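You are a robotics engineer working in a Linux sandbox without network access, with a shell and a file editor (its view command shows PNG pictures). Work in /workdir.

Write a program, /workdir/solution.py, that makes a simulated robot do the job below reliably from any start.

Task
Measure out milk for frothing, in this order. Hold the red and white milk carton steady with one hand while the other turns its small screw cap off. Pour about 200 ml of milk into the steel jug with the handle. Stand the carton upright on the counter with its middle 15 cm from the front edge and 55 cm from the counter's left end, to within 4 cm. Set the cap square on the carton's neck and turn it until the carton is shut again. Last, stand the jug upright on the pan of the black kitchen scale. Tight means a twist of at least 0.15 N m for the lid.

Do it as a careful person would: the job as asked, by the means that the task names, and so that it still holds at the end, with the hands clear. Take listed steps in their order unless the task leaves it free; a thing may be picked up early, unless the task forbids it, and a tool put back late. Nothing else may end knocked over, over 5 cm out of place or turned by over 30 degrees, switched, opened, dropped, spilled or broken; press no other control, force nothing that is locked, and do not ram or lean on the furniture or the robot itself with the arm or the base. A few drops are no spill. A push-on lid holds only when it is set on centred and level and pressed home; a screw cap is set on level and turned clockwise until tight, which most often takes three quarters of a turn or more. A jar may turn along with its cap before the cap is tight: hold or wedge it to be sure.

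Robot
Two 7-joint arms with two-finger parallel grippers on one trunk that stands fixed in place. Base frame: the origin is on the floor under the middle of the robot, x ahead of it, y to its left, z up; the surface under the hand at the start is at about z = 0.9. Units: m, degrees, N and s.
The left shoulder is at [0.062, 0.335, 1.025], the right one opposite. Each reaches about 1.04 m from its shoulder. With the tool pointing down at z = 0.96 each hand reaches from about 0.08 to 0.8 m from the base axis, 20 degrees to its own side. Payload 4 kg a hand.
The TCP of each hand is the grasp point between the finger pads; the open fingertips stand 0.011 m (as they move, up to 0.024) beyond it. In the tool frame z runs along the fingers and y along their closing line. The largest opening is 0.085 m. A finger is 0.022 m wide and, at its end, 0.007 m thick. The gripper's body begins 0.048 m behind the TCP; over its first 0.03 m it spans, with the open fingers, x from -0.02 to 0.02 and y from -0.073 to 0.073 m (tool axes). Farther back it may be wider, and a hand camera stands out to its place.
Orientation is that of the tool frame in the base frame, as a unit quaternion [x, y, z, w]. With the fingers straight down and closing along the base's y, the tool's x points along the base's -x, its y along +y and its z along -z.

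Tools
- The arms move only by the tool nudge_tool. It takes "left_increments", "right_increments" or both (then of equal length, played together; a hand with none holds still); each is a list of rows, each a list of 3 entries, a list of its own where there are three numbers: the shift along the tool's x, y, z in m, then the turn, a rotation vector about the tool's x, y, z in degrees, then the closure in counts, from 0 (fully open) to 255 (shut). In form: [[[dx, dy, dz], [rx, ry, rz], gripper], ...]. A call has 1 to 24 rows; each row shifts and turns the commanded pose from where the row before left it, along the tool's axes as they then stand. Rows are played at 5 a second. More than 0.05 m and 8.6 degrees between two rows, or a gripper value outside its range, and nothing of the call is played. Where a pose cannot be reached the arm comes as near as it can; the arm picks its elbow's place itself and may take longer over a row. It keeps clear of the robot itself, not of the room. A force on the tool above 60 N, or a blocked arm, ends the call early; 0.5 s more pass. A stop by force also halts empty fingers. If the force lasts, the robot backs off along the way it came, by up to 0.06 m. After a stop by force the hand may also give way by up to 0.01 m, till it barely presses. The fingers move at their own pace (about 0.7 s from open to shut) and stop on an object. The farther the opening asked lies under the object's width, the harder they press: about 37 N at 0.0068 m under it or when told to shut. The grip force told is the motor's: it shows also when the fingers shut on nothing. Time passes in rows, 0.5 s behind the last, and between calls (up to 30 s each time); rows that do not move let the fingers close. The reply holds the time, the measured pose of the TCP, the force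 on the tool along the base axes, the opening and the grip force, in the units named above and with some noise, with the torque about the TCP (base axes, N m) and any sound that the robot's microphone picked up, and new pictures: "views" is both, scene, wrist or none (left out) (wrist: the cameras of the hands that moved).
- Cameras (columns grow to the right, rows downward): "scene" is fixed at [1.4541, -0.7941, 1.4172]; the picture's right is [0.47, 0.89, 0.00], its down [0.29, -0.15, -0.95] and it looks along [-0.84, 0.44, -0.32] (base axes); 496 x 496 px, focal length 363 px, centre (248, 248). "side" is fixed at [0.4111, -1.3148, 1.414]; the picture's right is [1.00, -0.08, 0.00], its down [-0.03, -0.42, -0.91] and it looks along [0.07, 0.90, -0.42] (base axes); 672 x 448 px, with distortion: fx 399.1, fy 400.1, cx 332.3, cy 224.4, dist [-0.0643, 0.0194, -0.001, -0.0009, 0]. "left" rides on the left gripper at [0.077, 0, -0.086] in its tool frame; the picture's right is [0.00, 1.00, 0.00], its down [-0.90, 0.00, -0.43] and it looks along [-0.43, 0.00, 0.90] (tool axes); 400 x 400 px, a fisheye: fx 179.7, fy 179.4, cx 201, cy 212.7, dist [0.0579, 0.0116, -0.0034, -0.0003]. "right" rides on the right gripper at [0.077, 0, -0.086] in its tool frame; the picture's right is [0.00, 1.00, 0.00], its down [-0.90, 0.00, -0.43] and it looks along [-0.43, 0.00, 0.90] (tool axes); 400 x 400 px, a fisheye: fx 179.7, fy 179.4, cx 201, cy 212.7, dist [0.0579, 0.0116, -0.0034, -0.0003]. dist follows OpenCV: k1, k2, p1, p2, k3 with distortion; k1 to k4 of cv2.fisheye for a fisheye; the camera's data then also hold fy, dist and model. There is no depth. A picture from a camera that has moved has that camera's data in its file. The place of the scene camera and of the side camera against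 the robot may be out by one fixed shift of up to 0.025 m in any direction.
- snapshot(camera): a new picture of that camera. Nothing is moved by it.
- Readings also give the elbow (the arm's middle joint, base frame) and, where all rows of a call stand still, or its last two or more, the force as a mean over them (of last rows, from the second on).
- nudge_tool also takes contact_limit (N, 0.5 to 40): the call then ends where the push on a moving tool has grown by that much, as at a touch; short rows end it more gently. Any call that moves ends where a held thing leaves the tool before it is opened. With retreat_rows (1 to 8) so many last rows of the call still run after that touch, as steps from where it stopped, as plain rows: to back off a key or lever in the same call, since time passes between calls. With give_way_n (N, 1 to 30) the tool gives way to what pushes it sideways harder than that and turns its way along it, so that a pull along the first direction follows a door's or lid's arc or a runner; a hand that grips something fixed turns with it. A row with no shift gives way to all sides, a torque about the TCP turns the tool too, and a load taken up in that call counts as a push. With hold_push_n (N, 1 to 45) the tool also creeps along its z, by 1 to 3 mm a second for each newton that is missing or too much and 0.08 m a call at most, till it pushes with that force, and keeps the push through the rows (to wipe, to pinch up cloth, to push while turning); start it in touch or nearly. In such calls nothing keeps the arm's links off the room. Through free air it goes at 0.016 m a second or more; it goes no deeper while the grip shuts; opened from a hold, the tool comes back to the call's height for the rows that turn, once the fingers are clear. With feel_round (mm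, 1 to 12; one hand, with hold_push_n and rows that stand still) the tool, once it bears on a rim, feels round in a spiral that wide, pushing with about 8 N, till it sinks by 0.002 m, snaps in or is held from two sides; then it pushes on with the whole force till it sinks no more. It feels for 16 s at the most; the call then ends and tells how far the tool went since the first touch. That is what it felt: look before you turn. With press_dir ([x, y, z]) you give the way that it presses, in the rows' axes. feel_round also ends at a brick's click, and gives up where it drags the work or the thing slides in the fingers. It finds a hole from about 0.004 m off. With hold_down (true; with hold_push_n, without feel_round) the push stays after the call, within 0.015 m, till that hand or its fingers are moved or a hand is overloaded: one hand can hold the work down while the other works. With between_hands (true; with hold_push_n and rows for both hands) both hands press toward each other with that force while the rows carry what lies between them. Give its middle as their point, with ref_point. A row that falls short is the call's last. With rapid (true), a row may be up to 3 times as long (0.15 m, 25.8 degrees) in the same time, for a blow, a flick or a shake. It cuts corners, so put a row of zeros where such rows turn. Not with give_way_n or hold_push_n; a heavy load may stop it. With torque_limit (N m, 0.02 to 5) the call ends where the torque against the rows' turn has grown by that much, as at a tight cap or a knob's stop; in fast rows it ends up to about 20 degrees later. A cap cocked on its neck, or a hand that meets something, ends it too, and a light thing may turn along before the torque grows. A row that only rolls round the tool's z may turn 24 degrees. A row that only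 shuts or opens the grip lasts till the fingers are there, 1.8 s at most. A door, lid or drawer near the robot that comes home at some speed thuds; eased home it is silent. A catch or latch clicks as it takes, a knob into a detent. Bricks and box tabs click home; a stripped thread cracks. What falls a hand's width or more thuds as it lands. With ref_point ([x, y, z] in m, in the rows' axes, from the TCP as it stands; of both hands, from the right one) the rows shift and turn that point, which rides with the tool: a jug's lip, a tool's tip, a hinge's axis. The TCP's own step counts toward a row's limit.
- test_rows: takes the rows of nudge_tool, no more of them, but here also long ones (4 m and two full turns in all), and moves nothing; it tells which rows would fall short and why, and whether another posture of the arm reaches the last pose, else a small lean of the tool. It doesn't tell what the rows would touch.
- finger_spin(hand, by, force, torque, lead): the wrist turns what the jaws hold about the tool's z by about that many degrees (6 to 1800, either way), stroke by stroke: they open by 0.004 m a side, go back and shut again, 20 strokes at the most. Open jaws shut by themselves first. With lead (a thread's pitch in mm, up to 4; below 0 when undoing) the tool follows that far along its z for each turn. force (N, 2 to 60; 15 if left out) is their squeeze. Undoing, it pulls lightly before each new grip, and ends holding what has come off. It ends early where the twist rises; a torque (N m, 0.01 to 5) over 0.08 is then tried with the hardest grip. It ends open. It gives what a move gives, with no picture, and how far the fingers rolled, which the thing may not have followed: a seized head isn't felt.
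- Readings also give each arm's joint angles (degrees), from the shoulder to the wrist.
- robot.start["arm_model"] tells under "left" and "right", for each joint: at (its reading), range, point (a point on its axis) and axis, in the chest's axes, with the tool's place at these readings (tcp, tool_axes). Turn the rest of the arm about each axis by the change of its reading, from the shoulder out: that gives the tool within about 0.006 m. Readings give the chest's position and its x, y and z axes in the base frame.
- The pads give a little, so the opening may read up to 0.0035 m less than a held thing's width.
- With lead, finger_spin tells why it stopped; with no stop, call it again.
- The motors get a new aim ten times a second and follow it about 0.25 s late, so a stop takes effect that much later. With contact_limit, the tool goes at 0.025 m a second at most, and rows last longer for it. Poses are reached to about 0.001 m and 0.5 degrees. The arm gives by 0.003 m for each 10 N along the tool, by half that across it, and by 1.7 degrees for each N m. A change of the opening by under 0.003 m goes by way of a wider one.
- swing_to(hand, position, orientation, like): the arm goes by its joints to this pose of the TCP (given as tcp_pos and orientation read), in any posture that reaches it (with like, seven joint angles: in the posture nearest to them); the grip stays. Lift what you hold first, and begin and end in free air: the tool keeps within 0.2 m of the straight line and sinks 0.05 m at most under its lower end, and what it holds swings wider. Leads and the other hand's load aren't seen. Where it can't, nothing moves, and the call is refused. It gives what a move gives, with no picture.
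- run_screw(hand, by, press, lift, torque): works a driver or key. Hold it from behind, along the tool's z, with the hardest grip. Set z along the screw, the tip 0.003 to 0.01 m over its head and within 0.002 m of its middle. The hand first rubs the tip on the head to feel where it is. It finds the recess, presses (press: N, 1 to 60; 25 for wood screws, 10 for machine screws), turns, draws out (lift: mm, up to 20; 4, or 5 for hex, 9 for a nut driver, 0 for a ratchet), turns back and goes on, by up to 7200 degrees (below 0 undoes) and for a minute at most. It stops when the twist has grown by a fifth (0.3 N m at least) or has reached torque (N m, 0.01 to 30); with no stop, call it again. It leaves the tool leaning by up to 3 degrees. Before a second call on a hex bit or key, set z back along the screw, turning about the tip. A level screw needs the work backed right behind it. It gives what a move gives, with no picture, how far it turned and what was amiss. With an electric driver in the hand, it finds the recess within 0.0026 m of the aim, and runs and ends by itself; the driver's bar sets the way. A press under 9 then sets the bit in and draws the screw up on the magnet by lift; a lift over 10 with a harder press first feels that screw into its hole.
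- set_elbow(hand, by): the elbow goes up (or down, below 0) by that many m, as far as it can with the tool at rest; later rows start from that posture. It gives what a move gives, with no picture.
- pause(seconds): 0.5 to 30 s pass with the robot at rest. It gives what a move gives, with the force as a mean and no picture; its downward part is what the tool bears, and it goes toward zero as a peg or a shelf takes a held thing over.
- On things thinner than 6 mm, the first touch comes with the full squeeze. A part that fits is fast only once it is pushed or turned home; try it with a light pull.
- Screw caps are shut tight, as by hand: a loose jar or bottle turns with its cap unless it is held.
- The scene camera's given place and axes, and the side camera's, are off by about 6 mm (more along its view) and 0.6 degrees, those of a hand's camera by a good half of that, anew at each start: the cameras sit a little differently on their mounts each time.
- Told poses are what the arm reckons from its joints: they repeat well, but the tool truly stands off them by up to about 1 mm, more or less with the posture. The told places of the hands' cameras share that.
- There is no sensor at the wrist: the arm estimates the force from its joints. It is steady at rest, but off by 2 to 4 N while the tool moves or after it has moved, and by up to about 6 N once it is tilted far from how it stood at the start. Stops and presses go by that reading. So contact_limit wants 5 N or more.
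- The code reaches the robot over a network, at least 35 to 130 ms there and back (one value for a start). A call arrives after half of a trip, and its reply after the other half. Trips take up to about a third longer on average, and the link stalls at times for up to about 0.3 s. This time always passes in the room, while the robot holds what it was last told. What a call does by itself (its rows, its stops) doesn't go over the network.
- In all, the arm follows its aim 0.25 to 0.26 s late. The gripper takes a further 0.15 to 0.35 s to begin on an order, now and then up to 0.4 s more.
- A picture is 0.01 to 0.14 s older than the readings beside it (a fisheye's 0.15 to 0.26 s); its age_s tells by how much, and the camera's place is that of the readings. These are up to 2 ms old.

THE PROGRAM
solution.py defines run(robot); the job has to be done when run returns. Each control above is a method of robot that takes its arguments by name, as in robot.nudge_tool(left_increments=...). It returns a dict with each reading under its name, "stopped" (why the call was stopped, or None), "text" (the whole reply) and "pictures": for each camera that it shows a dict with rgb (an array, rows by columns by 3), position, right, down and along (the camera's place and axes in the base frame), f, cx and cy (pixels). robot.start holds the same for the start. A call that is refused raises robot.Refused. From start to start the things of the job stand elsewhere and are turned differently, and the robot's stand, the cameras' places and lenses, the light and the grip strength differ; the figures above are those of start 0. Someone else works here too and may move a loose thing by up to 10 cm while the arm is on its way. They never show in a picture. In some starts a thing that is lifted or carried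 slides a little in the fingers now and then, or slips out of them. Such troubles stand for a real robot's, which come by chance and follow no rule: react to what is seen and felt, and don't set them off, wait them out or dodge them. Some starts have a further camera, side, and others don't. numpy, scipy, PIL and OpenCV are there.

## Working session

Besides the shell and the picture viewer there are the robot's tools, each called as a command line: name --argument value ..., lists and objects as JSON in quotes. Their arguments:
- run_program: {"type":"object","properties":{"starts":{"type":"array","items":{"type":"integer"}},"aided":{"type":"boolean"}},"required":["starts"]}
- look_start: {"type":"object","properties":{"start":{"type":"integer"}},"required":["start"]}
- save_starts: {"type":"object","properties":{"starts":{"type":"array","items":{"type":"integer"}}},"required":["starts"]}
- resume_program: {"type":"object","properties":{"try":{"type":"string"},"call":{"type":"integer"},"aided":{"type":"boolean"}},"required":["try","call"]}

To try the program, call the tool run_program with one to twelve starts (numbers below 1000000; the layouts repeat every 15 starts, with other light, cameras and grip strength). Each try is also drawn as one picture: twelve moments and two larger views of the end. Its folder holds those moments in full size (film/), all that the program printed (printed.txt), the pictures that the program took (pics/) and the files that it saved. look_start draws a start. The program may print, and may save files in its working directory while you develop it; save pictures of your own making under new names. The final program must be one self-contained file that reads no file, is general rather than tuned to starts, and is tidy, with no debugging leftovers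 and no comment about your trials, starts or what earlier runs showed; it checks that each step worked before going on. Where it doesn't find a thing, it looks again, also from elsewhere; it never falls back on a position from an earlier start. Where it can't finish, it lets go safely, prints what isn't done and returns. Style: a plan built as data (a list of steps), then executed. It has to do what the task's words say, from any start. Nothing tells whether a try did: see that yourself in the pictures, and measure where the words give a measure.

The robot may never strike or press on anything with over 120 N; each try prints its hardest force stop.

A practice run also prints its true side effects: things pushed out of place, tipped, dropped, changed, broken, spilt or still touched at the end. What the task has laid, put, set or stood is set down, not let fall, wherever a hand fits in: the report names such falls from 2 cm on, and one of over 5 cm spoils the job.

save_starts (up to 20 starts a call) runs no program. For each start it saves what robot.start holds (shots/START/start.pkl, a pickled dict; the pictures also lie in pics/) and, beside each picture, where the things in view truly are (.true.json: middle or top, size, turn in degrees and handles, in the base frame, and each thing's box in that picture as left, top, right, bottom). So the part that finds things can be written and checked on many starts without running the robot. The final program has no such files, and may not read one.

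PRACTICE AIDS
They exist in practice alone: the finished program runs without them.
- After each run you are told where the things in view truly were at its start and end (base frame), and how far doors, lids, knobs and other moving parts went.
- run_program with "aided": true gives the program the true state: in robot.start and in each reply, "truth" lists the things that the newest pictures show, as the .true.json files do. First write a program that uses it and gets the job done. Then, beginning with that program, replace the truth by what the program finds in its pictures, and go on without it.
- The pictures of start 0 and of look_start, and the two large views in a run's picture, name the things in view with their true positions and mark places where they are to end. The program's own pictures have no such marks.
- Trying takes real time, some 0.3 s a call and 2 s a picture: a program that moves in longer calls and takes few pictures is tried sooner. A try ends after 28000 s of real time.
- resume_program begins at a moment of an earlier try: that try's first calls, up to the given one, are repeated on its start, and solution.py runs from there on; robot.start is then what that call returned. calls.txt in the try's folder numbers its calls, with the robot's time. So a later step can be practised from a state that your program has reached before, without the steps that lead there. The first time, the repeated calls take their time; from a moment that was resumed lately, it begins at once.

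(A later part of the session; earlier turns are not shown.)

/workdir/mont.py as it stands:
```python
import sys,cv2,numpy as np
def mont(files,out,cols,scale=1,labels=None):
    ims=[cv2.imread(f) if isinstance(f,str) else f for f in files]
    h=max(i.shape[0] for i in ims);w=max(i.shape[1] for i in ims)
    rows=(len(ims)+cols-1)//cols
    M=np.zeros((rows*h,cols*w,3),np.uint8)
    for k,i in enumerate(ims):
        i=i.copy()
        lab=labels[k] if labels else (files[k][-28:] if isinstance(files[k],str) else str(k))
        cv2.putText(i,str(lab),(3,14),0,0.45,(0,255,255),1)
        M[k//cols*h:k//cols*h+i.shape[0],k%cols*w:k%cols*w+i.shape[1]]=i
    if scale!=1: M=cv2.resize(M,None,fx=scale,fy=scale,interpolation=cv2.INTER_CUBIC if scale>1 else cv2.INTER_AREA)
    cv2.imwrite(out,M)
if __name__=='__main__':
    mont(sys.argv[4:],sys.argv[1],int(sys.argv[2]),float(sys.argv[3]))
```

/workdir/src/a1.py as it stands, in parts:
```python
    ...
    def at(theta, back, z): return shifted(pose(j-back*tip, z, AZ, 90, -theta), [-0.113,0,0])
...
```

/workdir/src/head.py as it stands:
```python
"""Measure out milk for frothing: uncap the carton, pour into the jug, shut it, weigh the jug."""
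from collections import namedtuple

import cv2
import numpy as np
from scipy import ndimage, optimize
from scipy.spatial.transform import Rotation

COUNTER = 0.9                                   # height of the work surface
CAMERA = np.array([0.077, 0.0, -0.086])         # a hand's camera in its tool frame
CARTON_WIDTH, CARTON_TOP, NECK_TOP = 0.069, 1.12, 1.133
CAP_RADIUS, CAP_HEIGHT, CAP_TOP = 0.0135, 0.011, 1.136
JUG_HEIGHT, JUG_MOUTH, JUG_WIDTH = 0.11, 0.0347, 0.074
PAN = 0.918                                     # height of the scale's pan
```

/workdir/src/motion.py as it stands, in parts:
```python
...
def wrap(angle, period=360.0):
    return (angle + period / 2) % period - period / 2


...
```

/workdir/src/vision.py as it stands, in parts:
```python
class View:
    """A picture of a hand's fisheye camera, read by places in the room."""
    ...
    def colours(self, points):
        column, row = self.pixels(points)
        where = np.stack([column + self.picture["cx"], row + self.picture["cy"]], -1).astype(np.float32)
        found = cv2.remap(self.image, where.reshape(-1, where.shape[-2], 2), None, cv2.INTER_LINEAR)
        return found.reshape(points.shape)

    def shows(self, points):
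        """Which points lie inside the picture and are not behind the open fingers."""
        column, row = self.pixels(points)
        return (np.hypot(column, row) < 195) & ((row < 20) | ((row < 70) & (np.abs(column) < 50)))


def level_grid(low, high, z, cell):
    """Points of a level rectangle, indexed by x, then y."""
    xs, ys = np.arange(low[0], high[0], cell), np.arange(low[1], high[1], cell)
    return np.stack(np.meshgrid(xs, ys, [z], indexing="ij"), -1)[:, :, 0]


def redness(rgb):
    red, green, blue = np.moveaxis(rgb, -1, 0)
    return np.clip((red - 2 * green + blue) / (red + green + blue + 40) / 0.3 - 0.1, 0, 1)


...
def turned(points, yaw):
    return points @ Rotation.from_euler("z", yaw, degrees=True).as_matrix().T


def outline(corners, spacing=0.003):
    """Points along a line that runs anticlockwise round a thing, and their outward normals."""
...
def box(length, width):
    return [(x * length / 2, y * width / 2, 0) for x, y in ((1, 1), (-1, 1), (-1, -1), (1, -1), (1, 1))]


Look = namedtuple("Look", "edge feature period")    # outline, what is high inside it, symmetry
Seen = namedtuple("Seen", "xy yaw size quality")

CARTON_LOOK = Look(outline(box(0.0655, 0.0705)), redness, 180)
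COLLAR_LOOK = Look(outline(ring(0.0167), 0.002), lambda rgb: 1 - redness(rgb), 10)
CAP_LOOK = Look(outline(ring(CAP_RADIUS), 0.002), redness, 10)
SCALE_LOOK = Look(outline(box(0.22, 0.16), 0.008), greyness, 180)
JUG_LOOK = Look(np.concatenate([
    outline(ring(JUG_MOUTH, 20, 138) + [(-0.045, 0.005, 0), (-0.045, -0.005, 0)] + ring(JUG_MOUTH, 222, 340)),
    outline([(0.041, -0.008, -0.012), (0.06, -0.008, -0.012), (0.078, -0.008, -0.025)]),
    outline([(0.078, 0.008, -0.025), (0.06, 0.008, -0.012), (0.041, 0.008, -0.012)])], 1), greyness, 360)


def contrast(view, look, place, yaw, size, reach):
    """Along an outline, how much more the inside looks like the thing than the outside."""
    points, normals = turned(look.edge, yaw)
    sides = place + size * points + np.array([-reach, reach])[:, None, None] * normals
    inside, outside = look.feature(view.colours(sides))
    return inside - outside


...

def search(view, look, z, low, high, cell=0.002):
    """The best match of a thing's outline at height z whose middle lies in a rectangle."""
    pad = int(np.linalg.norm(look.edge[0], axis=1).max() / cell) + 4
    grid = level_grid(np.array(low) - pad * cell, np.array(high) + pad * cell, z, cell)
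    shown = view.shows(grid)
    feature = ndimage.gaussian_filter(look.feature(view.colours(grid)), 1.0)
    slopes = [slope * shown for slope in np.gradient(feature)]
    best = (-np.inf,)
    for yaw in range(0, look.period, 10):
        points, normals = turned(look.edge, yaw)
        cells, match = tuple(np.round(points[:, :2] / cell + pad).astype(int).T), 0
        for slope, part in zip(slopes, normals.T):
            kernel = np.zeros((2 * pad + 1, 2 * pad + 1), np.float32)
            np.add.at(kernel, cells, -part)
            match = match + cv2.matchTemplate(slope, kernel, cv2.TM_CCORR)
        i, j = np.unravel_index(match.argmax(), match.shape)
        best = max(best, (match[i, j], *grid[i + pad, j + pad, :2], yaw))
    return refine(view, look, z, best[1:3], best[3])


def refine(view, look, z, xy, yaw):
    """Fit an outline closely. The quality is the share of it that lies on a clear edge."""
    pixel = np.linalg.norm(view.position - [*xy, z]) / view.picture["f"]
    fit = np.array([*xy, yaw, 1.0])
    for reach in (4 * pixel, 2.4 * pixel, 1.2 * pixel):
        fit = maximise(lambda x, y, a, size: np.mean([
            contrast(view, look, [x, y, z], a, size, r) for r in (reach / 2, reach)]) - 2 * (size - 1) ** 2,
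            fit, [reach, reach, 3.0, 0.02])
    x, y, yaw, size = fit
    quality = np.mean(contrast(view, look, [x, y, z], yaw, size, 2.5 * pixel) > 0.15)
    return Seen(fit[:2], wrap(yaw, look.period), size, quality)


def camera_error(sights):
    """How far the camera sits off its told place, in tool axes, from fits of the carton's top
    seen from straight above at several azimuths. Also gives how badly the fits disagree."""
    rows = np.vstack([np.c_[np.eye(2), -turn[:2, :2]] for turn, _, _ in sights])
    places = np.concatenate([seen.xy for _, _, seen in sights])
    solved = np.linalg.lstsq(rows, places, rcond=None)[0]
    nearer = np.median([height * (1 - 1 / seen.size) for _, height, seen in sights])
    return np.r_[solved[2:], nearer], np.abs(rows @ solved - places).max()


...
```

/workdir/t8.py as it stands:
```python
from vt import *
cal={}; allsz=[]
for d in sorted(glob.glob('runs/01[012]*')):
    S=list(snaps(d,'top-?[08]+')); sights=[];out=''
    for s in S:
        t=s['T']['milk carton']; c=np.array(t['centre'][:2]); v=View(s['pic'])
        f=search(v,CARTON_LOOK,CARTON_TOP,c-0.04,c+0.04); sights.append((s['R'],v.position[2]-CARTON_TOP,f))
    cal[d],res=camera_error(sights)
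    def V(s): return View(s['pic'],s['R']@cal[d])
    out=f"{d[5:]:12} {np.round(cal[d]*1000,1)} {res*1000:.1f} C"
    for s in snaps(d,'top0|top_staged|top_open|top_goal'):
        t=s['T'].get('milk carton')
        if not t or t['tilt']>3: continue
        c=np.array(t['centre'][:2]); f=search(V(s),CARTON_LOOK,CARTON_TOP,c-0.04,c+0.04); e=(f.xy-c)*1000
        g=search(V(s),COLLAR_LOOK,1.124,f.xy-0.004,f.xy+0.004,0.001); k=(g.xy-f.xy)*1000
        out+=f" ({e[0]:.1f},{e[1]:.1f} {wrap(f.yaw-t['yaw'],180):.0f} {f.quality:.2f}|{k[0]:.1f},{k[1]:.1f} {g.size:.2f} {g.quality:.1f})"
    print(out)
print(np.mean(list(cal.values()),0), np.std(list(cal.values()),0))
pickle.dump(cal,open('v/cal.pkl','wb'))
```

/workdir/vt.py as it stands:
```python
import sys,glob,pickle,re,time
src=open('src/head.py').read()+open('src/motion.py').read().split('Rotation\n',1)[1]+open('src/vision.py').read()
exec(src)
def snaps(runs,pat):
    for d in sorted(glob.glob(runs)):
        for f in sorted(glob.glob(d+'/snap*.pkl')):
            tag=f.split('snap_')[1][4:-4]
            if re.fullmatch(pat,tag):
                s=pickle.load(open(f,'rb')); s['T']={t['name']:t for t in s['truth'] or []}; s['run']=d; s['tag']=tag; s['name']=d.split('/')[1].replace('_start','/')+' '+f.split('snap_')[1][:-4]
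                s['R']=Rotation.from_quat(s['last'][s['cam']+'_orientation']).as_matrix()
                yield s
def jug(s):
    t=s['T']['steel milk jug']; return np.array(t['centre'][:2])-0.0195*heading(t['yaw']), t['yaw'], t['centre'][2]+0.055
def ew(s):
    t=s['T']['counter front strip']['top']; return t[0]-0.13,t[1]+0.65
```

```bash
cd /workdir && python3 - <<'E'
s=open('src/vision.py').read()
a=s.index("def contrast("); b=s.index("def camera_error")
s=s[:a]+'''def search(view, look, z, low, high, cell=0.002):
    """The best match of a thing's outline at height z whose middle lies in a rectangle."""
    pad = int(np.linalg.norm(look.edge[0], axis=1).max() / cell) + 4
    grid = level_grid(np.array(low) - pad * cell, np.array(high) + pad * cell, z, cell)
    shown = view.shows(grid)
    feature = ndimage.gaussian_filter(look.feature(view.colours(grid)), 1.0)
    slopes = [slope * shown for slope in np.gradient(np.asarray(feature, np.float32))]
    yaws = np.arange(0, look.period, 10)
    matches = 0
    for axis, slope in enumerate(slopes):
        kernels = np.zeros((len(yaws), 2 * pad + 1, 2 * pad + 1), np.float32)
        for kernel, yaw in zip(kernels, yaws):
            points, normals = turned(look.edge, yaw)
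            np.add.at(kernel, tuple(np.round(points[:, :2] / cell + pad).astype(int).T), -normals[:, axis])
        matches = matches + np.array([cv2.matchTemplate(slope, kernel, cv2.TM_CCORR) for kernel in kernels])
    peaks = np.argwhere(matches == ndimage.maximum_filter(matches, 9, mode=("wrap", "nearest", "nearest")))
    peaks = sorted(peaks, key=lambda peak: -matches[tuple(peak)])[:20]
    fits = [refine(view, look, z, grid[i + pad, j + pad, :2], yaws[k]) for k, i, j in peaks]
    return max(fits, key=lambda seen: seen.quality)


def refine(view, look, z, xy, yaw):
    """Fit an outline closely. The quality is the share of it that lies on a clear edge."""
    fit = np.array([*xy, yaw, 1.0])
    pixel = np.linalg.norm(view.position - [*xy, z]) / view.picture["f"]
    for reach in (6, 5, 4, 3, 3):
        points, normals = turned(look.edge, fit[2])
        points = fit[3] * points
        places = points + [*fit[:2], z]
        offsets = np.linspace(-reach, reach, 4 * reach + 1)[:, None] * pixel
        profile = look.feature(view.colours(places + offsets[..., None] * normals))
        fall = np.clip(profile[:-3] - profile[3:], 1e-3, None) ** 4
        found = (fall * (offsets[:-3] + offsets[3:]) / 2).sum(0) / fall.sum(0)
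        clear = (profile[:2 * reach].mean(0) - profile[-2 * reach:].mean(0) > 0.1) & view.shows(places)
        moves = np.c_[normals[:, :2], np.radians(np.cross(points, normals)[:, 2]), (points * normals).sum(1)]
        miss = found
        for tolerance in (4.0, 2.0, 1.0):
            weights = clear / (1 + (miss / (tolerance * pixel)) ** 2)
            change = np.linalg.lstsq(moves * weights[:, None], found * weights, rcond=1e-5)[0]
            miss = found - moves @ change
        fit += np.clip(change, [-0.01, -0.01, -8, 0.88 - fit[3]], [0.01, 0.01, 8, 1.12 - fit[3]])
    return Seen(fit[:2], wrap(fit[2], look.period), fit[3], np.mean(clear & (np.abs(miss) < 1.2 * pixel)))


'''+s[b:]
s=s.replace("box(0.0655, 0.0705)","box(0.0705, 0.0655)")
open('src/vision.py','w').write(s)
E
python3 t8.py; python3 t10.py
```

```text
010_start0   [ 1.2  1.1 -2.6] 0.2 C (0.2,0.3 0 0.96|-0.0,-0.2 1.01 1.0) (-0.3,0.2 -0 0.93|0.0,-0.1 1.01 1.0) (-0.8,0.5 -0 0.79|0.4,-0.6 1.00 1.0) (-0.5,0.4 1 0.79|0.3,-0.7 1.00 1.0)
010_start13  [ 0.2 -2.4 -1.6] 0.4 C (0.1,-0.0 -0 0.97|0.0,-0.1 1.01 1.0)
010_start5   [ 2.1 -1.  -2.1] 0.4 C (-0.3,0.5 -0 0.90|-0.1,-0.0 0.99 1.0)
011_start1   [-1.5  0.2 -4.4] 0.5 C (0.4,0.8 0 0.90|-0.0,-0.1 1.03 1.0) (0.7,0.8 -1 0.84|-0.1,0.1 1.03 1.0) (1.2,2.6 89 0.67|-1.3,-2.3 1.02 1.0) (1.9,3.9 89 0.73|-1.3,-2.3 1.02 1.0)
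011_start13  [ 0.8 -2.3 -1.7] 0.3 C (-0.5,-0.2 -0 0.91|-0.0,-0.0 1.00 1.0) (0.5,-1.4 0 0.80|-0.1,0.1 1.01 1.0) (1.8,1.8 90 0.66|-1.4,-2.4 1.00 1.0) (-1.7,-2.6 -90 0.71|2.3,1.6 1.00 1.0)
011_start2   [-1.3  3.4  0.1] 0.2 C (-0.6,-0.9 -1 0.85|-0.1,-0.0 1.01 1.0) (-0.3,-0.2 1 0.81|-0.1,0.1 1.01 1.0) (0.3,1.9 89 0.69|-1.5,-2.3 1.00 1.0) (0.7,0.7 89 0.74|-1.4,-2.2 1.00 1.0)
011_start3   [-4.6  0.9  2.9] 0.6 C (-0.5,1.5 1 0.81|-0.1,-0.1 0.99 1.0) (0.0,1.3 0 0.88|0.2,0.0 0.99 1.0) (0.4,0.2 -0 0.87|0.5,-0.4 0.99 1.0) (0.4,0.3 -0 0.89|0.6,-0.5 0.98 1.0)
011_start4   [-2.   0.8  4.6] 0.3 C (-0.9,0.3 -1 0.91|-0.1,-0.0 0.99 1.0) (-0.3,0.3 0 0.90|-0.1,-0.1 0.99 1.0) (-0.5,0.5 -1 0.87|0.1,-0.5 0.98 1.0) (-1.2,0.6 -1 0.89|0.1,-0.4 0.98 1.0)
011_start5   [ 1.8 -0.8 -1.7] 0.4 C (-0.5,-0.0 -0 0.92|-0.1,-0.0 0.98 1.0) (-0.5,-0.3 0 0.93|-0.0,0.1 0.98 1.0) (-2.7,-2.2 -89 0.74|2.3,1.7 0.97 1.0) (-1.9,-1.7 -89 0.73|2.2,1.7 0.97 1.0)
012_start10  [-5.1  1.1  8.5] 0.2 C (-0.2,-0.1 -1 0.88|-0.1,0.0 1.01 1.0) (-0.7,0.3 -0 0.95|-0.1,-0.7 1.00 0.8) (1.1,1.7 89 0.69|-1.5,-2.1 1.00 1.0) (1.1,2.2 89 0.73|-1.5,-2.1 1.00 1.0)
012_start11  [-3.8  1.7  5.4] 0.8 C (-1.7,-0.6 0 0.84|-0.1,-0.0 0.98 1.0) (0.4,2.1 0 0.86|-0.3,-2.2 0.99 0.6) (-3.0,-2.2 -90 0.65|2.2,1.8 0.98 1.0)
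012_start12  [ 0.7 -1.8  0. ] 0.1 C (0.7,-1.1 -1 0.88|-0.1,0.2 0.99 1.0) (0.7,-0.6 -1 0.87|-0.2,0.2 0.98 1.0) (-1.4,-3.2 -90 0.70|2.2,1.7 0.98 1.0) (-1.1,-3.4 90 0.70|2.1,1.8 0.99 1.0)
012_start14  [-2.  -1.   0.6] 0.2 C (0.0,0.1 0 0.88|0.2,0.0 0.99 1.0) (-0.2,0.6 -0 0.87|0.1,-0.0 0.99 1.0) (-0.9,0.9 0 0.82|0.6,-0.4 1.00 1.0) (-0.4,1.2 0 0.82|0.5,-0.4 0.99 1.0)
012_start15  [ 1.  -0.5 -1.1] 0.2 C (-0.2,0.8 0 0.89|-0.1,-0.1 1.00 1.0) (-0.3,1.1 0 0.91|-0.1,0.0 1.00 1.0) (-0.8,0.8 0 0.82|0.4,-0.5 0.99 1.0) (0.1,1.6 1 0.87|0.3,-0.6 0.99 1.0)
012_start17  [ 2.3  0.1 -6.5] 0.2 C (0.6,-0.7 -0 0.90|0.0,0.0 1.00 1.0) (0.5,-0.7 -0 0.80|0.0,0.1 1.00 1.0) (1.3,1.9 89 0.69|-1.5,-2.0 0.99 1.0) (1.7,1.9 90 0.70|-1.5,-2.2 0.99 1.0)
012_start24  [-3.9  2.5  5.1] 0.1 C (1.0,-0.5 1 0.82|-0.1,-0.2 1.00 1.0) (0.4,-1.1 0 0.86|0.0,-0.1 0.99 1.0) (-0.2,0.1 -0 0.88|0.4,-0.4 0.98 1.0) (0.0,-0.1 0 0.88|0.4,-0.5 0.99 1.0)
012_start6   [-0.3 -3.4 -3.3] 0.3 C (-0.6,-0.2 0 0.89|0.2,0.1 0.98 1.0) (-0.7,0.2 -0 0.85|0.0,-0.1 0.98 1.0) (-1.3,-0.0 0 0.95|0.5,-0.3 0.98 1.0)
012_start7   [-3.8 -4.6  3.1] 0.2 C (-0.9,0.3 -0 0.90|0.1,-0.1 0.99 1.0) (-0.1,0.4 -0 0.77|-0.1,0.1 0.99 1.0) (-3.4,-1.6 -90 0.73|2.3,1.7 0.99 0.9)
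012_start8   [  0.3  -1.9 -10.8] 0.6 C (-0.2,0.2 1 0.95|0.0,-0.0 0.98 1.0) (0.3,-1.2 -0 0.91|-0.2,0.1 0.99 1.0) (-1.5,-2.6 -89 0.71|2.1,1.7 0.98 1.0) (-2.3,-1.9 -89 0.73|2.1,1.5 0.97 1.0)
[-0.00093285 -0.00041035 -0.0002795 ] [0.00233849 0.0019812  0.00445566]
010_start0   e -1 1.23 w 0 0.58 C [-2.  1.] 0.96 0.98 J [-5. -1.] -1 0.91 0.97 J [ 108. -243.] 158 0.67 0.98 S [-21.   3.] 0 0.71 1.00 0.3
010_start13  e 3 1.47 w -2 0.67 C [-0. -2.] 0.80 0.99 J [ 4. -3.] 1 0.86 1.00 J [ 1. -5.] 2 0.84 0.96 S [-20.   2.] 0 0.96 1.00 0.3
010_start5   e 2 1.28 w -2 0.74 C [-1. -1.] 0.88 0.99 J [-1.  1.] -3 0.81 0.98 J [-4. -2.] 0 0.93 0.97 S [-17.   1.] 0 0.96 1.00 0.3
011_start1   e 5 1.24 w 1 0.61 C [2. 2.] 0.95 0.97 J [-0.  4.] 0 0.84 1.01 J [ 1. -0.] 4 0.79 0.95 S [-21.   1.] 0 0.96 1.00 S [-20.   1.] -0 0.68 1.00 0.4
011_start13  e 3 1.47 w 1 0.66 C [ 0. -2.] 0.74 1.00 J [ 4. -1.] 1 0.84 1.02 J [ 1. -4.] 2 0.81 0.95 S [-14.   5.] 0 0.94 1.02 S [-18.   1.] 0 0.57 1.00 0.4
011_start2   e 2 1.30 w 5 0.63 C [1. 3.] 0.92 0.98 J [0. 6.] -5 0.72 0.98 J [1. 5.] -1 0.87 0.97 S [-19.  -0.] 0 0.96 1.00 S [-19.   1.] 0 0.60 1.00 0.4
011_start3   e 5 1.47 w 10 0.69 C [6. 8.] 0.95 0.93 J [3. 5.] 1 0.90 1.02 J [4. 6.] -1 0.98 0.98 S [-18.   7.] 1 0.93 1.01 S [-20.   3.] -0 0.67 1.00 0.4
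011_start4   e 3 1.41 w 1 0.72 C [2. 1.] 0.70 0.96 J [-0.  3.] -0 0.93 1.02 J [3. 6.] -1 0.95 0.98 S [-21.  -1.] -0 0.93 1.00 S [-19.  -1.] 0 0.46 0.99 0.3
011_start5   e 2 1.31 w 1 0.74 C [-2. -0.] 0.87 0.99 J [-1.  3.] 0 0.86 0.98 J [-4. -2.] 1 0.91 0.98 S [-17.   4.] 0 0.91 1.01 S [-18.   1.] -0 0.71 1.00 0.3
012_start10  e 2 1.25 w 10 0.64 C [5. 3.] 1.00 1.02 J [-0.  2.] 3 0.78 1.03 J [ 2. 14.] 5 0.75 0.98 S [-20.   3.] 0 0.88 1.00 S [-20.   2.] 0 0.47 0.99 0.3
012_start11  e 5 1.29 w 11 0.66 C [6. 7.] 0.84 1.01 J [3. 7.] -4 0.80 1.01 J [ 2. 11.] -2 0.71 1.00 S [-15.   8.] 1 0.85 1.02 0.3
012_start12  e 3 1.36 w -4 0.67 C [-1.  0.] 0.92 0.88 J [1. 1.] -1 0.84 1.00 J [ 1. -2.] -1 0.94 0.97 S [-18.  -1.] 0 0.96 1.00 S [-17.  -1.] -0 0.46 1.00 0.3
012_start14  e 3 1.51 w 4 0.66 C [2. 1.] 0.82 1.01 J [-0.  4.] 1 0.89 0.99 J [-2.  5.] 1 0.99 1.00 S [-21.   6.] 0 0.91 1.00 S [-20.   6.] 0 0.68 0.99 0.3
012_start15  e 5 1.38 w 0 0.57 C [-0.  0.] 0.99 0.99 J [-2. -2.] -1 0.89 0.97 J [ 111. -245.] 157 0.67 0.98 S [-17.   4.] 1 0.77 1.01 S [-17.  -2.] 0 0.65 0.99 0.4
012_start17  e 5 1.31 w -4 0.65 C [-1. -1.] 0.98 0.95 J [3. 4.] -4 0.70 0.96 J [ 1. -4.] -1 0.87 0.96 S [-18.   0.] 0 0.92 1.00 S [-18.   0.] 0 0.59 1.00 0.3
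012_start24  e 5 1.38 w 12 0.61 C [5. 6.] 0.96 1.01 J [4. 4.] 0 0.93 1.02 J [3. 9.] 1 0.92 0.99 S [-18.   7.] 1 0.67 1.01 S [-17.  -3.] 0 0.64 0.99 0.4
012_start6   e 3 1.46 w -8 0.57 C [-3. -8.] 0.84 0.91 J [ 0. -5.] 1 1.00 0.98 J [ -1. -10.] 0 0.96 0.94 S [-21.  -3.] 0 0.98 0.99 0.3
012_start7   e 3 1.38 w -1 0.66 C [ 6. -5.] 0.73 0.96 J [ 6. -5.] -1 0.87 1.00 J [ 6. -3.] -1 0.98 0.96 S [-20.  -3.] 0 0.96 1.00 S [-20.  -6.] 0 0.65 0.98 0.5
012_start8   e 8 1.42 w -9 0.58 C [ 1. -5.] 0.99 0.94 J [ 5. -4.] -2 0.92 0.95 J [  2. -18.] 0 0.91 0.92 S [-19.  -2.] 0 0.94 0.99 S [-18.  -1.] -0 0.61 0.99 0.4
```

```bash
cd /workdir && cat > t9.py <<'E'
from vt import *
from mont import mont
cal=pickle.load(open('v/cal.pkl','rb')); ims=[];labs=[]
def draw(v,look,z,c,h,f):
    r=h/150; g=level_grid(c-h,c+h,z,r); im=v.colours(g)[::-1,::-1,::-1].astype(np.uint8).copy()
    for p in turned(look.edge,f.yaw)[0]*f.size+[*f.xy,0]:
        cv2.circle(im,(int((c[1]+h-p[1])/r),int((c[0]+h-p[0])/r)),1,(0,255,0))
    return im
for s in snaps('runs/012_start1[07]','top_goal|top_staged|scaleA'):
    v=View(s['pic'],s['R']@cal[s['run']])
    if s['tag']=='scaleA':
        c=np.array(s['T']['kitchen scale pan']['top'][:2])-[0.018,0]; f=search(v,SCALE_LOOK,PAN,c-0.04,c+0.04,0.004); ims.append(draw(v,SCALE_LOOK,PAN,c,0.14,f)); print(s['T']['kitchen scale'])
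    else:
        c=np.array(s['T']['milk carton']['centre'][:2]); f=search(v,CARTON_LOOK,CARTON_TOP,c-0.04,c+0.04); ims.append(draw(v,CARTON_LOOK,CARTON_TOP,c,0.055,f))
    labs.append(s['name'])
mont(ims,'v/a.png',3,1.3,labs)
E
python3 t9.py
```

```text
{'name': 'kitchen scale', 'centre': [0.75, 0.145, 0.909], 'size': [0.17, 0.22, 0.018], 'yaw': -90.0, 'tilt': 0, 'foot_top_z': [0.9, 0.918]}
{'name': 'kitchen scale', 'centre': [0.75, 0.151, 0.909], 'size': [0.17, 0.22, 0.018], 'yaw': -90.0, 'tilt': 0, 'foot_top_z': [0.9, 0.918]}
```

View /workdir/v/a.png

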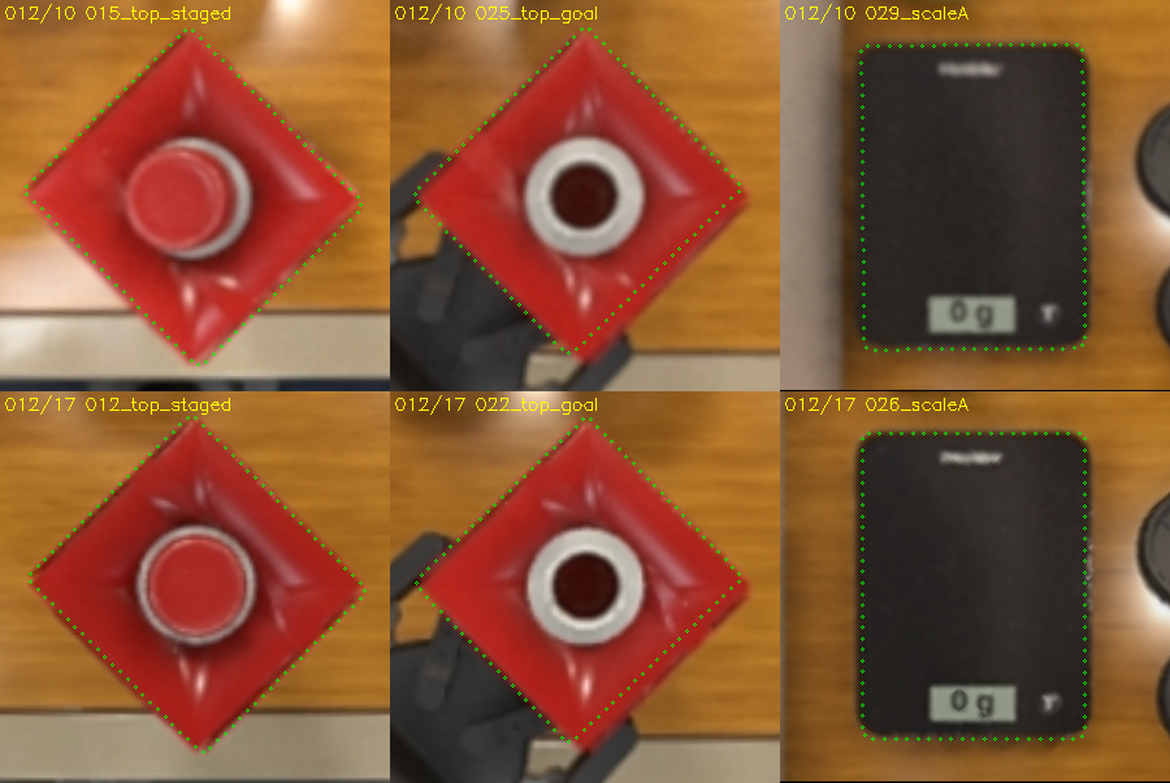

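```bash
cd /workdir && python3 - <<'E'
s=open('src/vision.py').read()
s=s.replace('''"edge feature period")    # outline, what is high inside it, symmetry''','''"edge feature period slack")    # feature: what is high inside the edge''')
s=s.replace("Look(outline(box(0.0705, 0.0655)), redness, 180)","Look(outline(box(0.0685, 0.0685)), redness, 90, 0.002)")
s=s.replace("lambda rgb: 1 - redness(rgb), 10)","lambda rgb: 1 - redness(rgb), 10, 0.0)").replace("0.002), redness, 10)","0.002), redness, 10, 0.0)")
s=s.replace("box(0.22, 0.16), 0.008), greyness, 180)","box(0.22, 0.168), 0.008), greyness, 180, 0.003)").replace("greyness, 360)","greyness, 360, 0.0)")
s=s.replace("""    for reach in (6, 5, 4, 3, 3):
""","""    slack = 1.2 * pixel + look.slack
    for reach in np.array([6, 5, 4, 3, 3]) + round(look.slack / pixel):
""")
s=s.replace("for tolerance in (4.0, 2.0, 1.0):","for tolerance in (3.0, 1.5, 0.8):").replace("(tolerance * pixel)","(tolerance * slack)").replace("< 1.2 * pixel)))","< slack)))")
s=s.replace('''def camera_error(''','''def carton_from_above(view, near, radius):
    """The carton's top: its turn and size from the red square, its middle from the white collar."""
    top = search(view, CARTON_LOOK, CARTON_TOP, near - radius, near + radius)
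    collar = refine(view, COLLAR_LOOK, CARTON_TOP + 0.004, top.xy, 0)
    return top._replace(xy=collar.xy) if collar.quality > 0.8 else top


def camera_error(''')
open('src/vision.py','w').write(s)
E
cat > t8.py <<'E'
from vt import *
cal={}; allsz=[]
for d in sorted(glob.glob('runs/01[012]*')):
    S=list(snaps(d,'top-?[08]+')); sights=[];out=''
    for s in S:
        t=s['T']['milk carton']; c=np.array(t['centre'][:2]); v=View(s['pic'])
        f=carton_from_above(v,c,0.04); sights.append((s['R'],v.position[2]-CARTON_TOP,f))
    cal[d],res=camera_error(sights)
    def V(s): return View(s['pic'],s['R']@cal[d])
    out=f"{d[5:]:12} {np.round(cal[d]*1000,1)} {res*1000:.1f} C"
    for s in snaps(d,'top0|top_staged|top_open|top_goal'):
        t=s['T'].get('milk carton')
        if not t or t['tilt']>3: continue
        c=np.array(t['centre'][:2]); f=carton_from_above(V(s),c,0.04); e=(f.xy-c)*1000
        out+=f" ({e[0]:.1f},{e[1]:.1f} {wrap(f.yaw-t['yaw'],90):.0f} {f.quality:.2f} s{f.size:.2f})"
    for s in snaps(d,'j_top2?'):
        j,y,z=jug(s); f=search(V(s),JUG_LOOK,1.01,j-0.1,j+0.1); e=(f.xy-j)*1000; out+=f" J({e[0]:.1f},{e[1]:.1f} s{f.size:.2f} {f.quality:.2f})"
    print(out)
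print(np.mean(list(cal.values()),0), np.std(list(cal.values()),0))
pickle.dump(cal,open('v/cal.pkl','wb'))
E
python3 t8.py; python3 t10.py | sed -E 's/ J .* J [^S]*//'
```

```text
010_start0   [ 1.3  1.1 -3.6] 0.2 C (0.2,0.1 0 1.00 s1.00) (-0.3,0.1 -0 1.00 s1.00) (-0.3,-0.0 -0 1.00 s1.00) (-0.1,-0.2 1 1.00 s1.00) J(-1.9,-1.3 s1.01 0.99) J(-3.4,0.7 s1.00 0.97) J(0.1,1.3 s1.01 0.95)
010_start13  [ 0.3 -2.4 -2.4] 0.4 C (0.2,-0.2 -0 1.00 s1.00)
010_start5   [ 2.1 -0.9 -3.1] 0.4 C (-0.3,0.5 -0 1.00 s1.01)
011_start1   [-1.4  0.2 -5.4] 0.4 C (0.4,0.7 -0 1.00 s1.00) (0.8,0.9 -1 1.00 s1.00) (-0.0,0.3 -0 1.00 s1.00) (0.7,1.5 -0 1.00 s1.01) J(-1.9,2.8 s1.03 0.97) J(-1.0,2.5 s1.02 0.89) J(-0.1,2.4 s1.04 0.92)
011_start13  [ 0.9 -2.3 -2.7] 0.3 C (-0.4,-0.3 -0 1.00 s1.00) (0.4,-1.4 0 1.00 s1.00) (0.5,-0.6 0 1.00 s0.99) (0.7,-1.1 -0 1.00 s1.00) J(1.8,-1.3 s0.99 0.81) J(1.8,-0.0 s1.01 0.92) J(0.5,1.5 s1.03 0.90)
011_start2   [-1.2  3.4 -0.6] 0.2 C (-0.6,-0.9 -0 1.00 s1.00) (-0.3,-0.1 1 1.00 s1.00) (-1.2,-0.4 -1 1.00 s0.99) (-0.6,-1.5 -0 1.00 s1.00) J(-0.5,1.1 s0.99 0.96) J(0.8,0.3 s1.00 0.94) J(-0.1,-0.1 s1.01 0.90)
011_start3   [-4.5  0.8  1.8] 0.6 C (-0.4,1.4 1 1.00 s1.00) (0.3,1.4 0 1.00 s0.99) (1.0,-0.2 0 1.00 s1.00) (1.1,-0.1 0 1.00 s0.99) J(0.7,0.5 s1.00 0.87) J(1.1,1.3 s1.00 0.91) J(0.6,2.4 s1.03 0.92)
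011_start4   [-1.9  0.8  3.3] 0.3 C (-0.9,0.3 -1 1.00 s1.00) (-0.3,0.3 1 1.00 s1.00) (-0.3,-0.1 -0 1.00 s1.00) (-0.9,0.1 -0 1.00 s1.00) J(0.4,2.5 s1.00 0.88) J(-0.7,1.5 s1.00 0.95) J(-0.6,1.3 s1.02 0.90)
011_start5   [ 1.9 -0.8 -2.8] 0.4 C (-0.5,-0.0 -0 1.00 s1.00) (-0.4,-0.3 0 1.00 s1.00) (-0.3,-0.4 0 1.00 s1.00) (0.3,-0.0 1 1.00 s1.00) J(-2.1,-0.0 s1.00 0.96) J(1.7,1.6 s0.99 0.98) J(1.6,1.8 s1.00 0.96)
012_start10  [-5.   1.1  7.6] 0.2 C (-0.1,-0.1 -1 1.00 s1.00) (-0.4,0.8 -1 1.00 s1.00) (-0.2,-0.4 0 1.00 s1.00) (-0.3,0.1 -0 1.00 s1.00) J(-0.2,-2.8 s1.00 0.84) J(0.3,0.7 s1.00 0.92) J(-0.1,1.9 s1.01 0.97) J(-0.6,1.9 s1.01 0.92)
012_start11  [-3.7  1.6  4.7] 0.8 C (-1.7,-0.4 0 1.00 s0.99) (1.6,1.3 -0 0.97 s1.00) (-0.7,-0.3 -0 1.00 s1.00) J(-1.0,2.3 s0.99 0.91) J(0.6,0.6 s1.00 0.99)
012_start12  [ 0.7 -1.8 -1. ] 0.1 C (0.6,-1.0 -1 1.00 s1.00) (0.5,-0.3 -1 1.00 s0.99) (0.8,-1.5 -0 1.00 s1.00) (1.0,-1.7 -1 1.00 s1.00) J(0.8,1.8 s1.01 0.96) J(2.6,1.1 s1.00 0.97) J(2.4,1.6 s1.00 1.00)
012_start14  [-1.9 -1.  -0.2] 0.3 C (0.3,0.1 0 1.00 s0.99) (-0.0,0.5 -0 1.00 s0.99) (-0.2,0.5 0 1.00 s1.00) (0.2,0.8 0 1.00 s1.00) J(-2.6,1.5 s1.01 0.96) J(0.3,1.9 s1.01 0.93) J(1.5,2.0 s1.01 0.95)
012_start15  [ 1.1 -0.5 -2.2] 0.1 C (-0.2,0.7 0 1.00 s1.00) (-0.3,1.1 0 1.00 s1.00) (-0.4,0.3 0 1.00 s1.00) (0.4,1.0 1 1.00 s0.99) J(-1.4,0.9 s0.99 0.98) J(-1.4,1.6 s1.00 0.97) J(1.4,1.6 s1.00 0.96) J(1.3,2.1 s1.00 0.99)
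012_start17  [ 2.3  0.1 -7.3] 0.2 C (0.6,-0.7 -0 1.00 s1.00) (0.6,-0.6 -0 1.00 s1.00) (-0.1,-0.1 0 1.00 s1.00) (0.2,-0.3 0 1.00 s1.00) J(0.9,1.2 s0.99 0.93) J(1.2,1.4 s1.00 0.95) J(0.7,1.8 s1.01 0.92)
012_start24  [-3.8  2.5  4.1] 0.2 C (1.0,-0.5 1 1.00 s1.01) (0.5,-1.1 0 1.00 s1.00) (0.3,-0.2 0 1.00 s1.00) (0.5,-0.5 1 1.00 s1.00) J(1.7,-0.4 s1.01 0.86) J(2.1,1.2 s1.02 0.89) J(2.0,2.1 s1.01 0.89)
012_start6   [-0.4 -3.3 -4.1] 0.3 C (-0.4,-0.2 0 1.00 s1.00) (-0.7,0.1 0 1.00 s1.00) (-0.8,-0.4 0 1.00 s1.00) J(-2.1,-1.2 s1.00 0.94) J(0.9,-0.8 s0.99 0.93)
012_start7   [-3.7 -4.6  2.2] 0.2 C (-0.7,0.2 -0 1.00 s1.00) (-0.1,0.5 -0 1.00 s0.99) (-0.9,-0.0 0 1.00 s1.00) J(0.5,-2.0 s1.01 0.91) J(-0.1,1.2 s1.00 0.91) J(0.3,1.0 s1.00 0.97)
012_start8   [  0.4  -1.9 -12. ] 0.6 C (-0.1,0.1 1 1.00 s1.00) (0.2,-1.2 -0 1.00 s1.00) (0.8,-0.9 0 1.00 s1.00) (-0.1,-0.4 0 1.00 s0.99) J(2.8,0.2 s1.00 0.94) J(1.5,0.9 s1.00 0.90) J(1.4,1.0 s1.00 0.97)
[-0.00086082 -0.00041423 -0.00125688] [0.0023118  0.00195737 0.00447258]
010_start0   e -1 1.23 w 0 0.58 C [-2.  1.] 1.00 0.98S [-21.   3.] 0 0.98 0.99 0.3
010_start13  e 3 1.47 w -2 0.67 C [-0. -1.] 1.00 0.98S [-19.   2.] 0 1.00 0.99 0.3
010_start5   e 2 1.28 w -2 0.74 C [-1. -0.] 0.98 0.97S [-17.   1.] 0 0.98 0.99 0.3
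011_start1   e 5 1.24 w 1 0.61 C [2. 2.] 1.00 0.97S [-21.   0.] -0 1.00 0.98 S [-20.   0.] -0 1.00 0.99 0.3
011_start13  e 3 1.47 w 1 0.66 C [-0. -1.] 1.00 0.98S [-13.   5.] 0 0.99 1.00 S [-19.   1.] 0 1.00 0.99 0.3
011_start2   e 2 1.30 w 5 0.63 C [1. 3.] 1.00 0.97S [-19.  -0.] 0 0.99 0.99 S [-19.   0.] 0 1.00 0.99 0.3
011_start3   e 5 1.47 w 10 0.69 C [5. 4.] 0.90 0.98S [-17.   7.] 0 0.98 1.00 S [-20.   2.] 0 0.98 0.99 0.3
011_start4   e 3 1.41 w 1 0.72 C [5. 5.] 0.75 0.88S [-20.  -1.] -0 0.99 0.99 S [-20.  -0.] -0 0.99 0.99 0.3
011_start5   e 2 1.31 w 1 0.74 C [-1. -0.] 0.96 0.97S [-16.   4.] 0 0.99 0.99 S [-18.   0.] -0 0.99 0.99 0.3
012_start10  e 2 1.25 w 10 0.64 C [5. 3.] 1.00 1.01S [-20.   3.] 0 0.99 0.99 S [-20.   1.] 0 1.00 0.99 0.3
012_start11  e 5 1.29 w 11 0.66 C [6. 7.] 0.96 1.02S [-15.   8.] 1 0.99 1.00 0.3
012_start12  e 3 1.36 w -4 0.67 C [-1. -2.] 0.79 0.88S [-17.  -1.] -0 1.00 0.99 S [-17.  -1.] -0 1.00 0.99 0.3
012_start14  e 3 1.51 w 4 0.66 C [ 3. -1.] 0.90 0.97S [-20.   6.] 1 0.99 0.99 S [-20.   1.] 0 0.98 0.99 0.3
012_start15  e 5 1.38 w 0 0.57 C [-0. -0.] 1.00 0.99S [-16.   5.] 1 0.98 1.00 S [-17.   2.] 1 0.97 1.00 0.3
012_start17  e 5 1.31 w -4 0.65 C [-1. -1.] 1.00 0.95S [-18.   1.] 0 0.98 0.98 S [-18.  -0.] -0 1.00 0.99 0.3
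012_start24  e 5 1.38 w 12 0.61 C [5. 6.] 1.00 1.00S [-18.   7.] 0 0.99 1.00 S [-17.   3.] 1 0.98 1.00 0.3
012_start6   e 3 1.46 w -8 0.57 C [-3. -8.] 0.81 0.91S [-21.  -3.] 0 1.00 0.98 0.3
012_start7   e 3 1.38 w -1 0.66 C [ 4. -6.] 0.97 0.98S [-19.  -3.] -0 0.97 0.98 S [-20.  -1.] -0 1.00 0.98 0.3
012_start8   e 8 1.42 w -9 0.58 C [ 1. -5.] 1.00 0.94S [-19.  -1.] 0 0.99 0.98 S [-18.  -2.] 0 0.98 0.99 0.3
```

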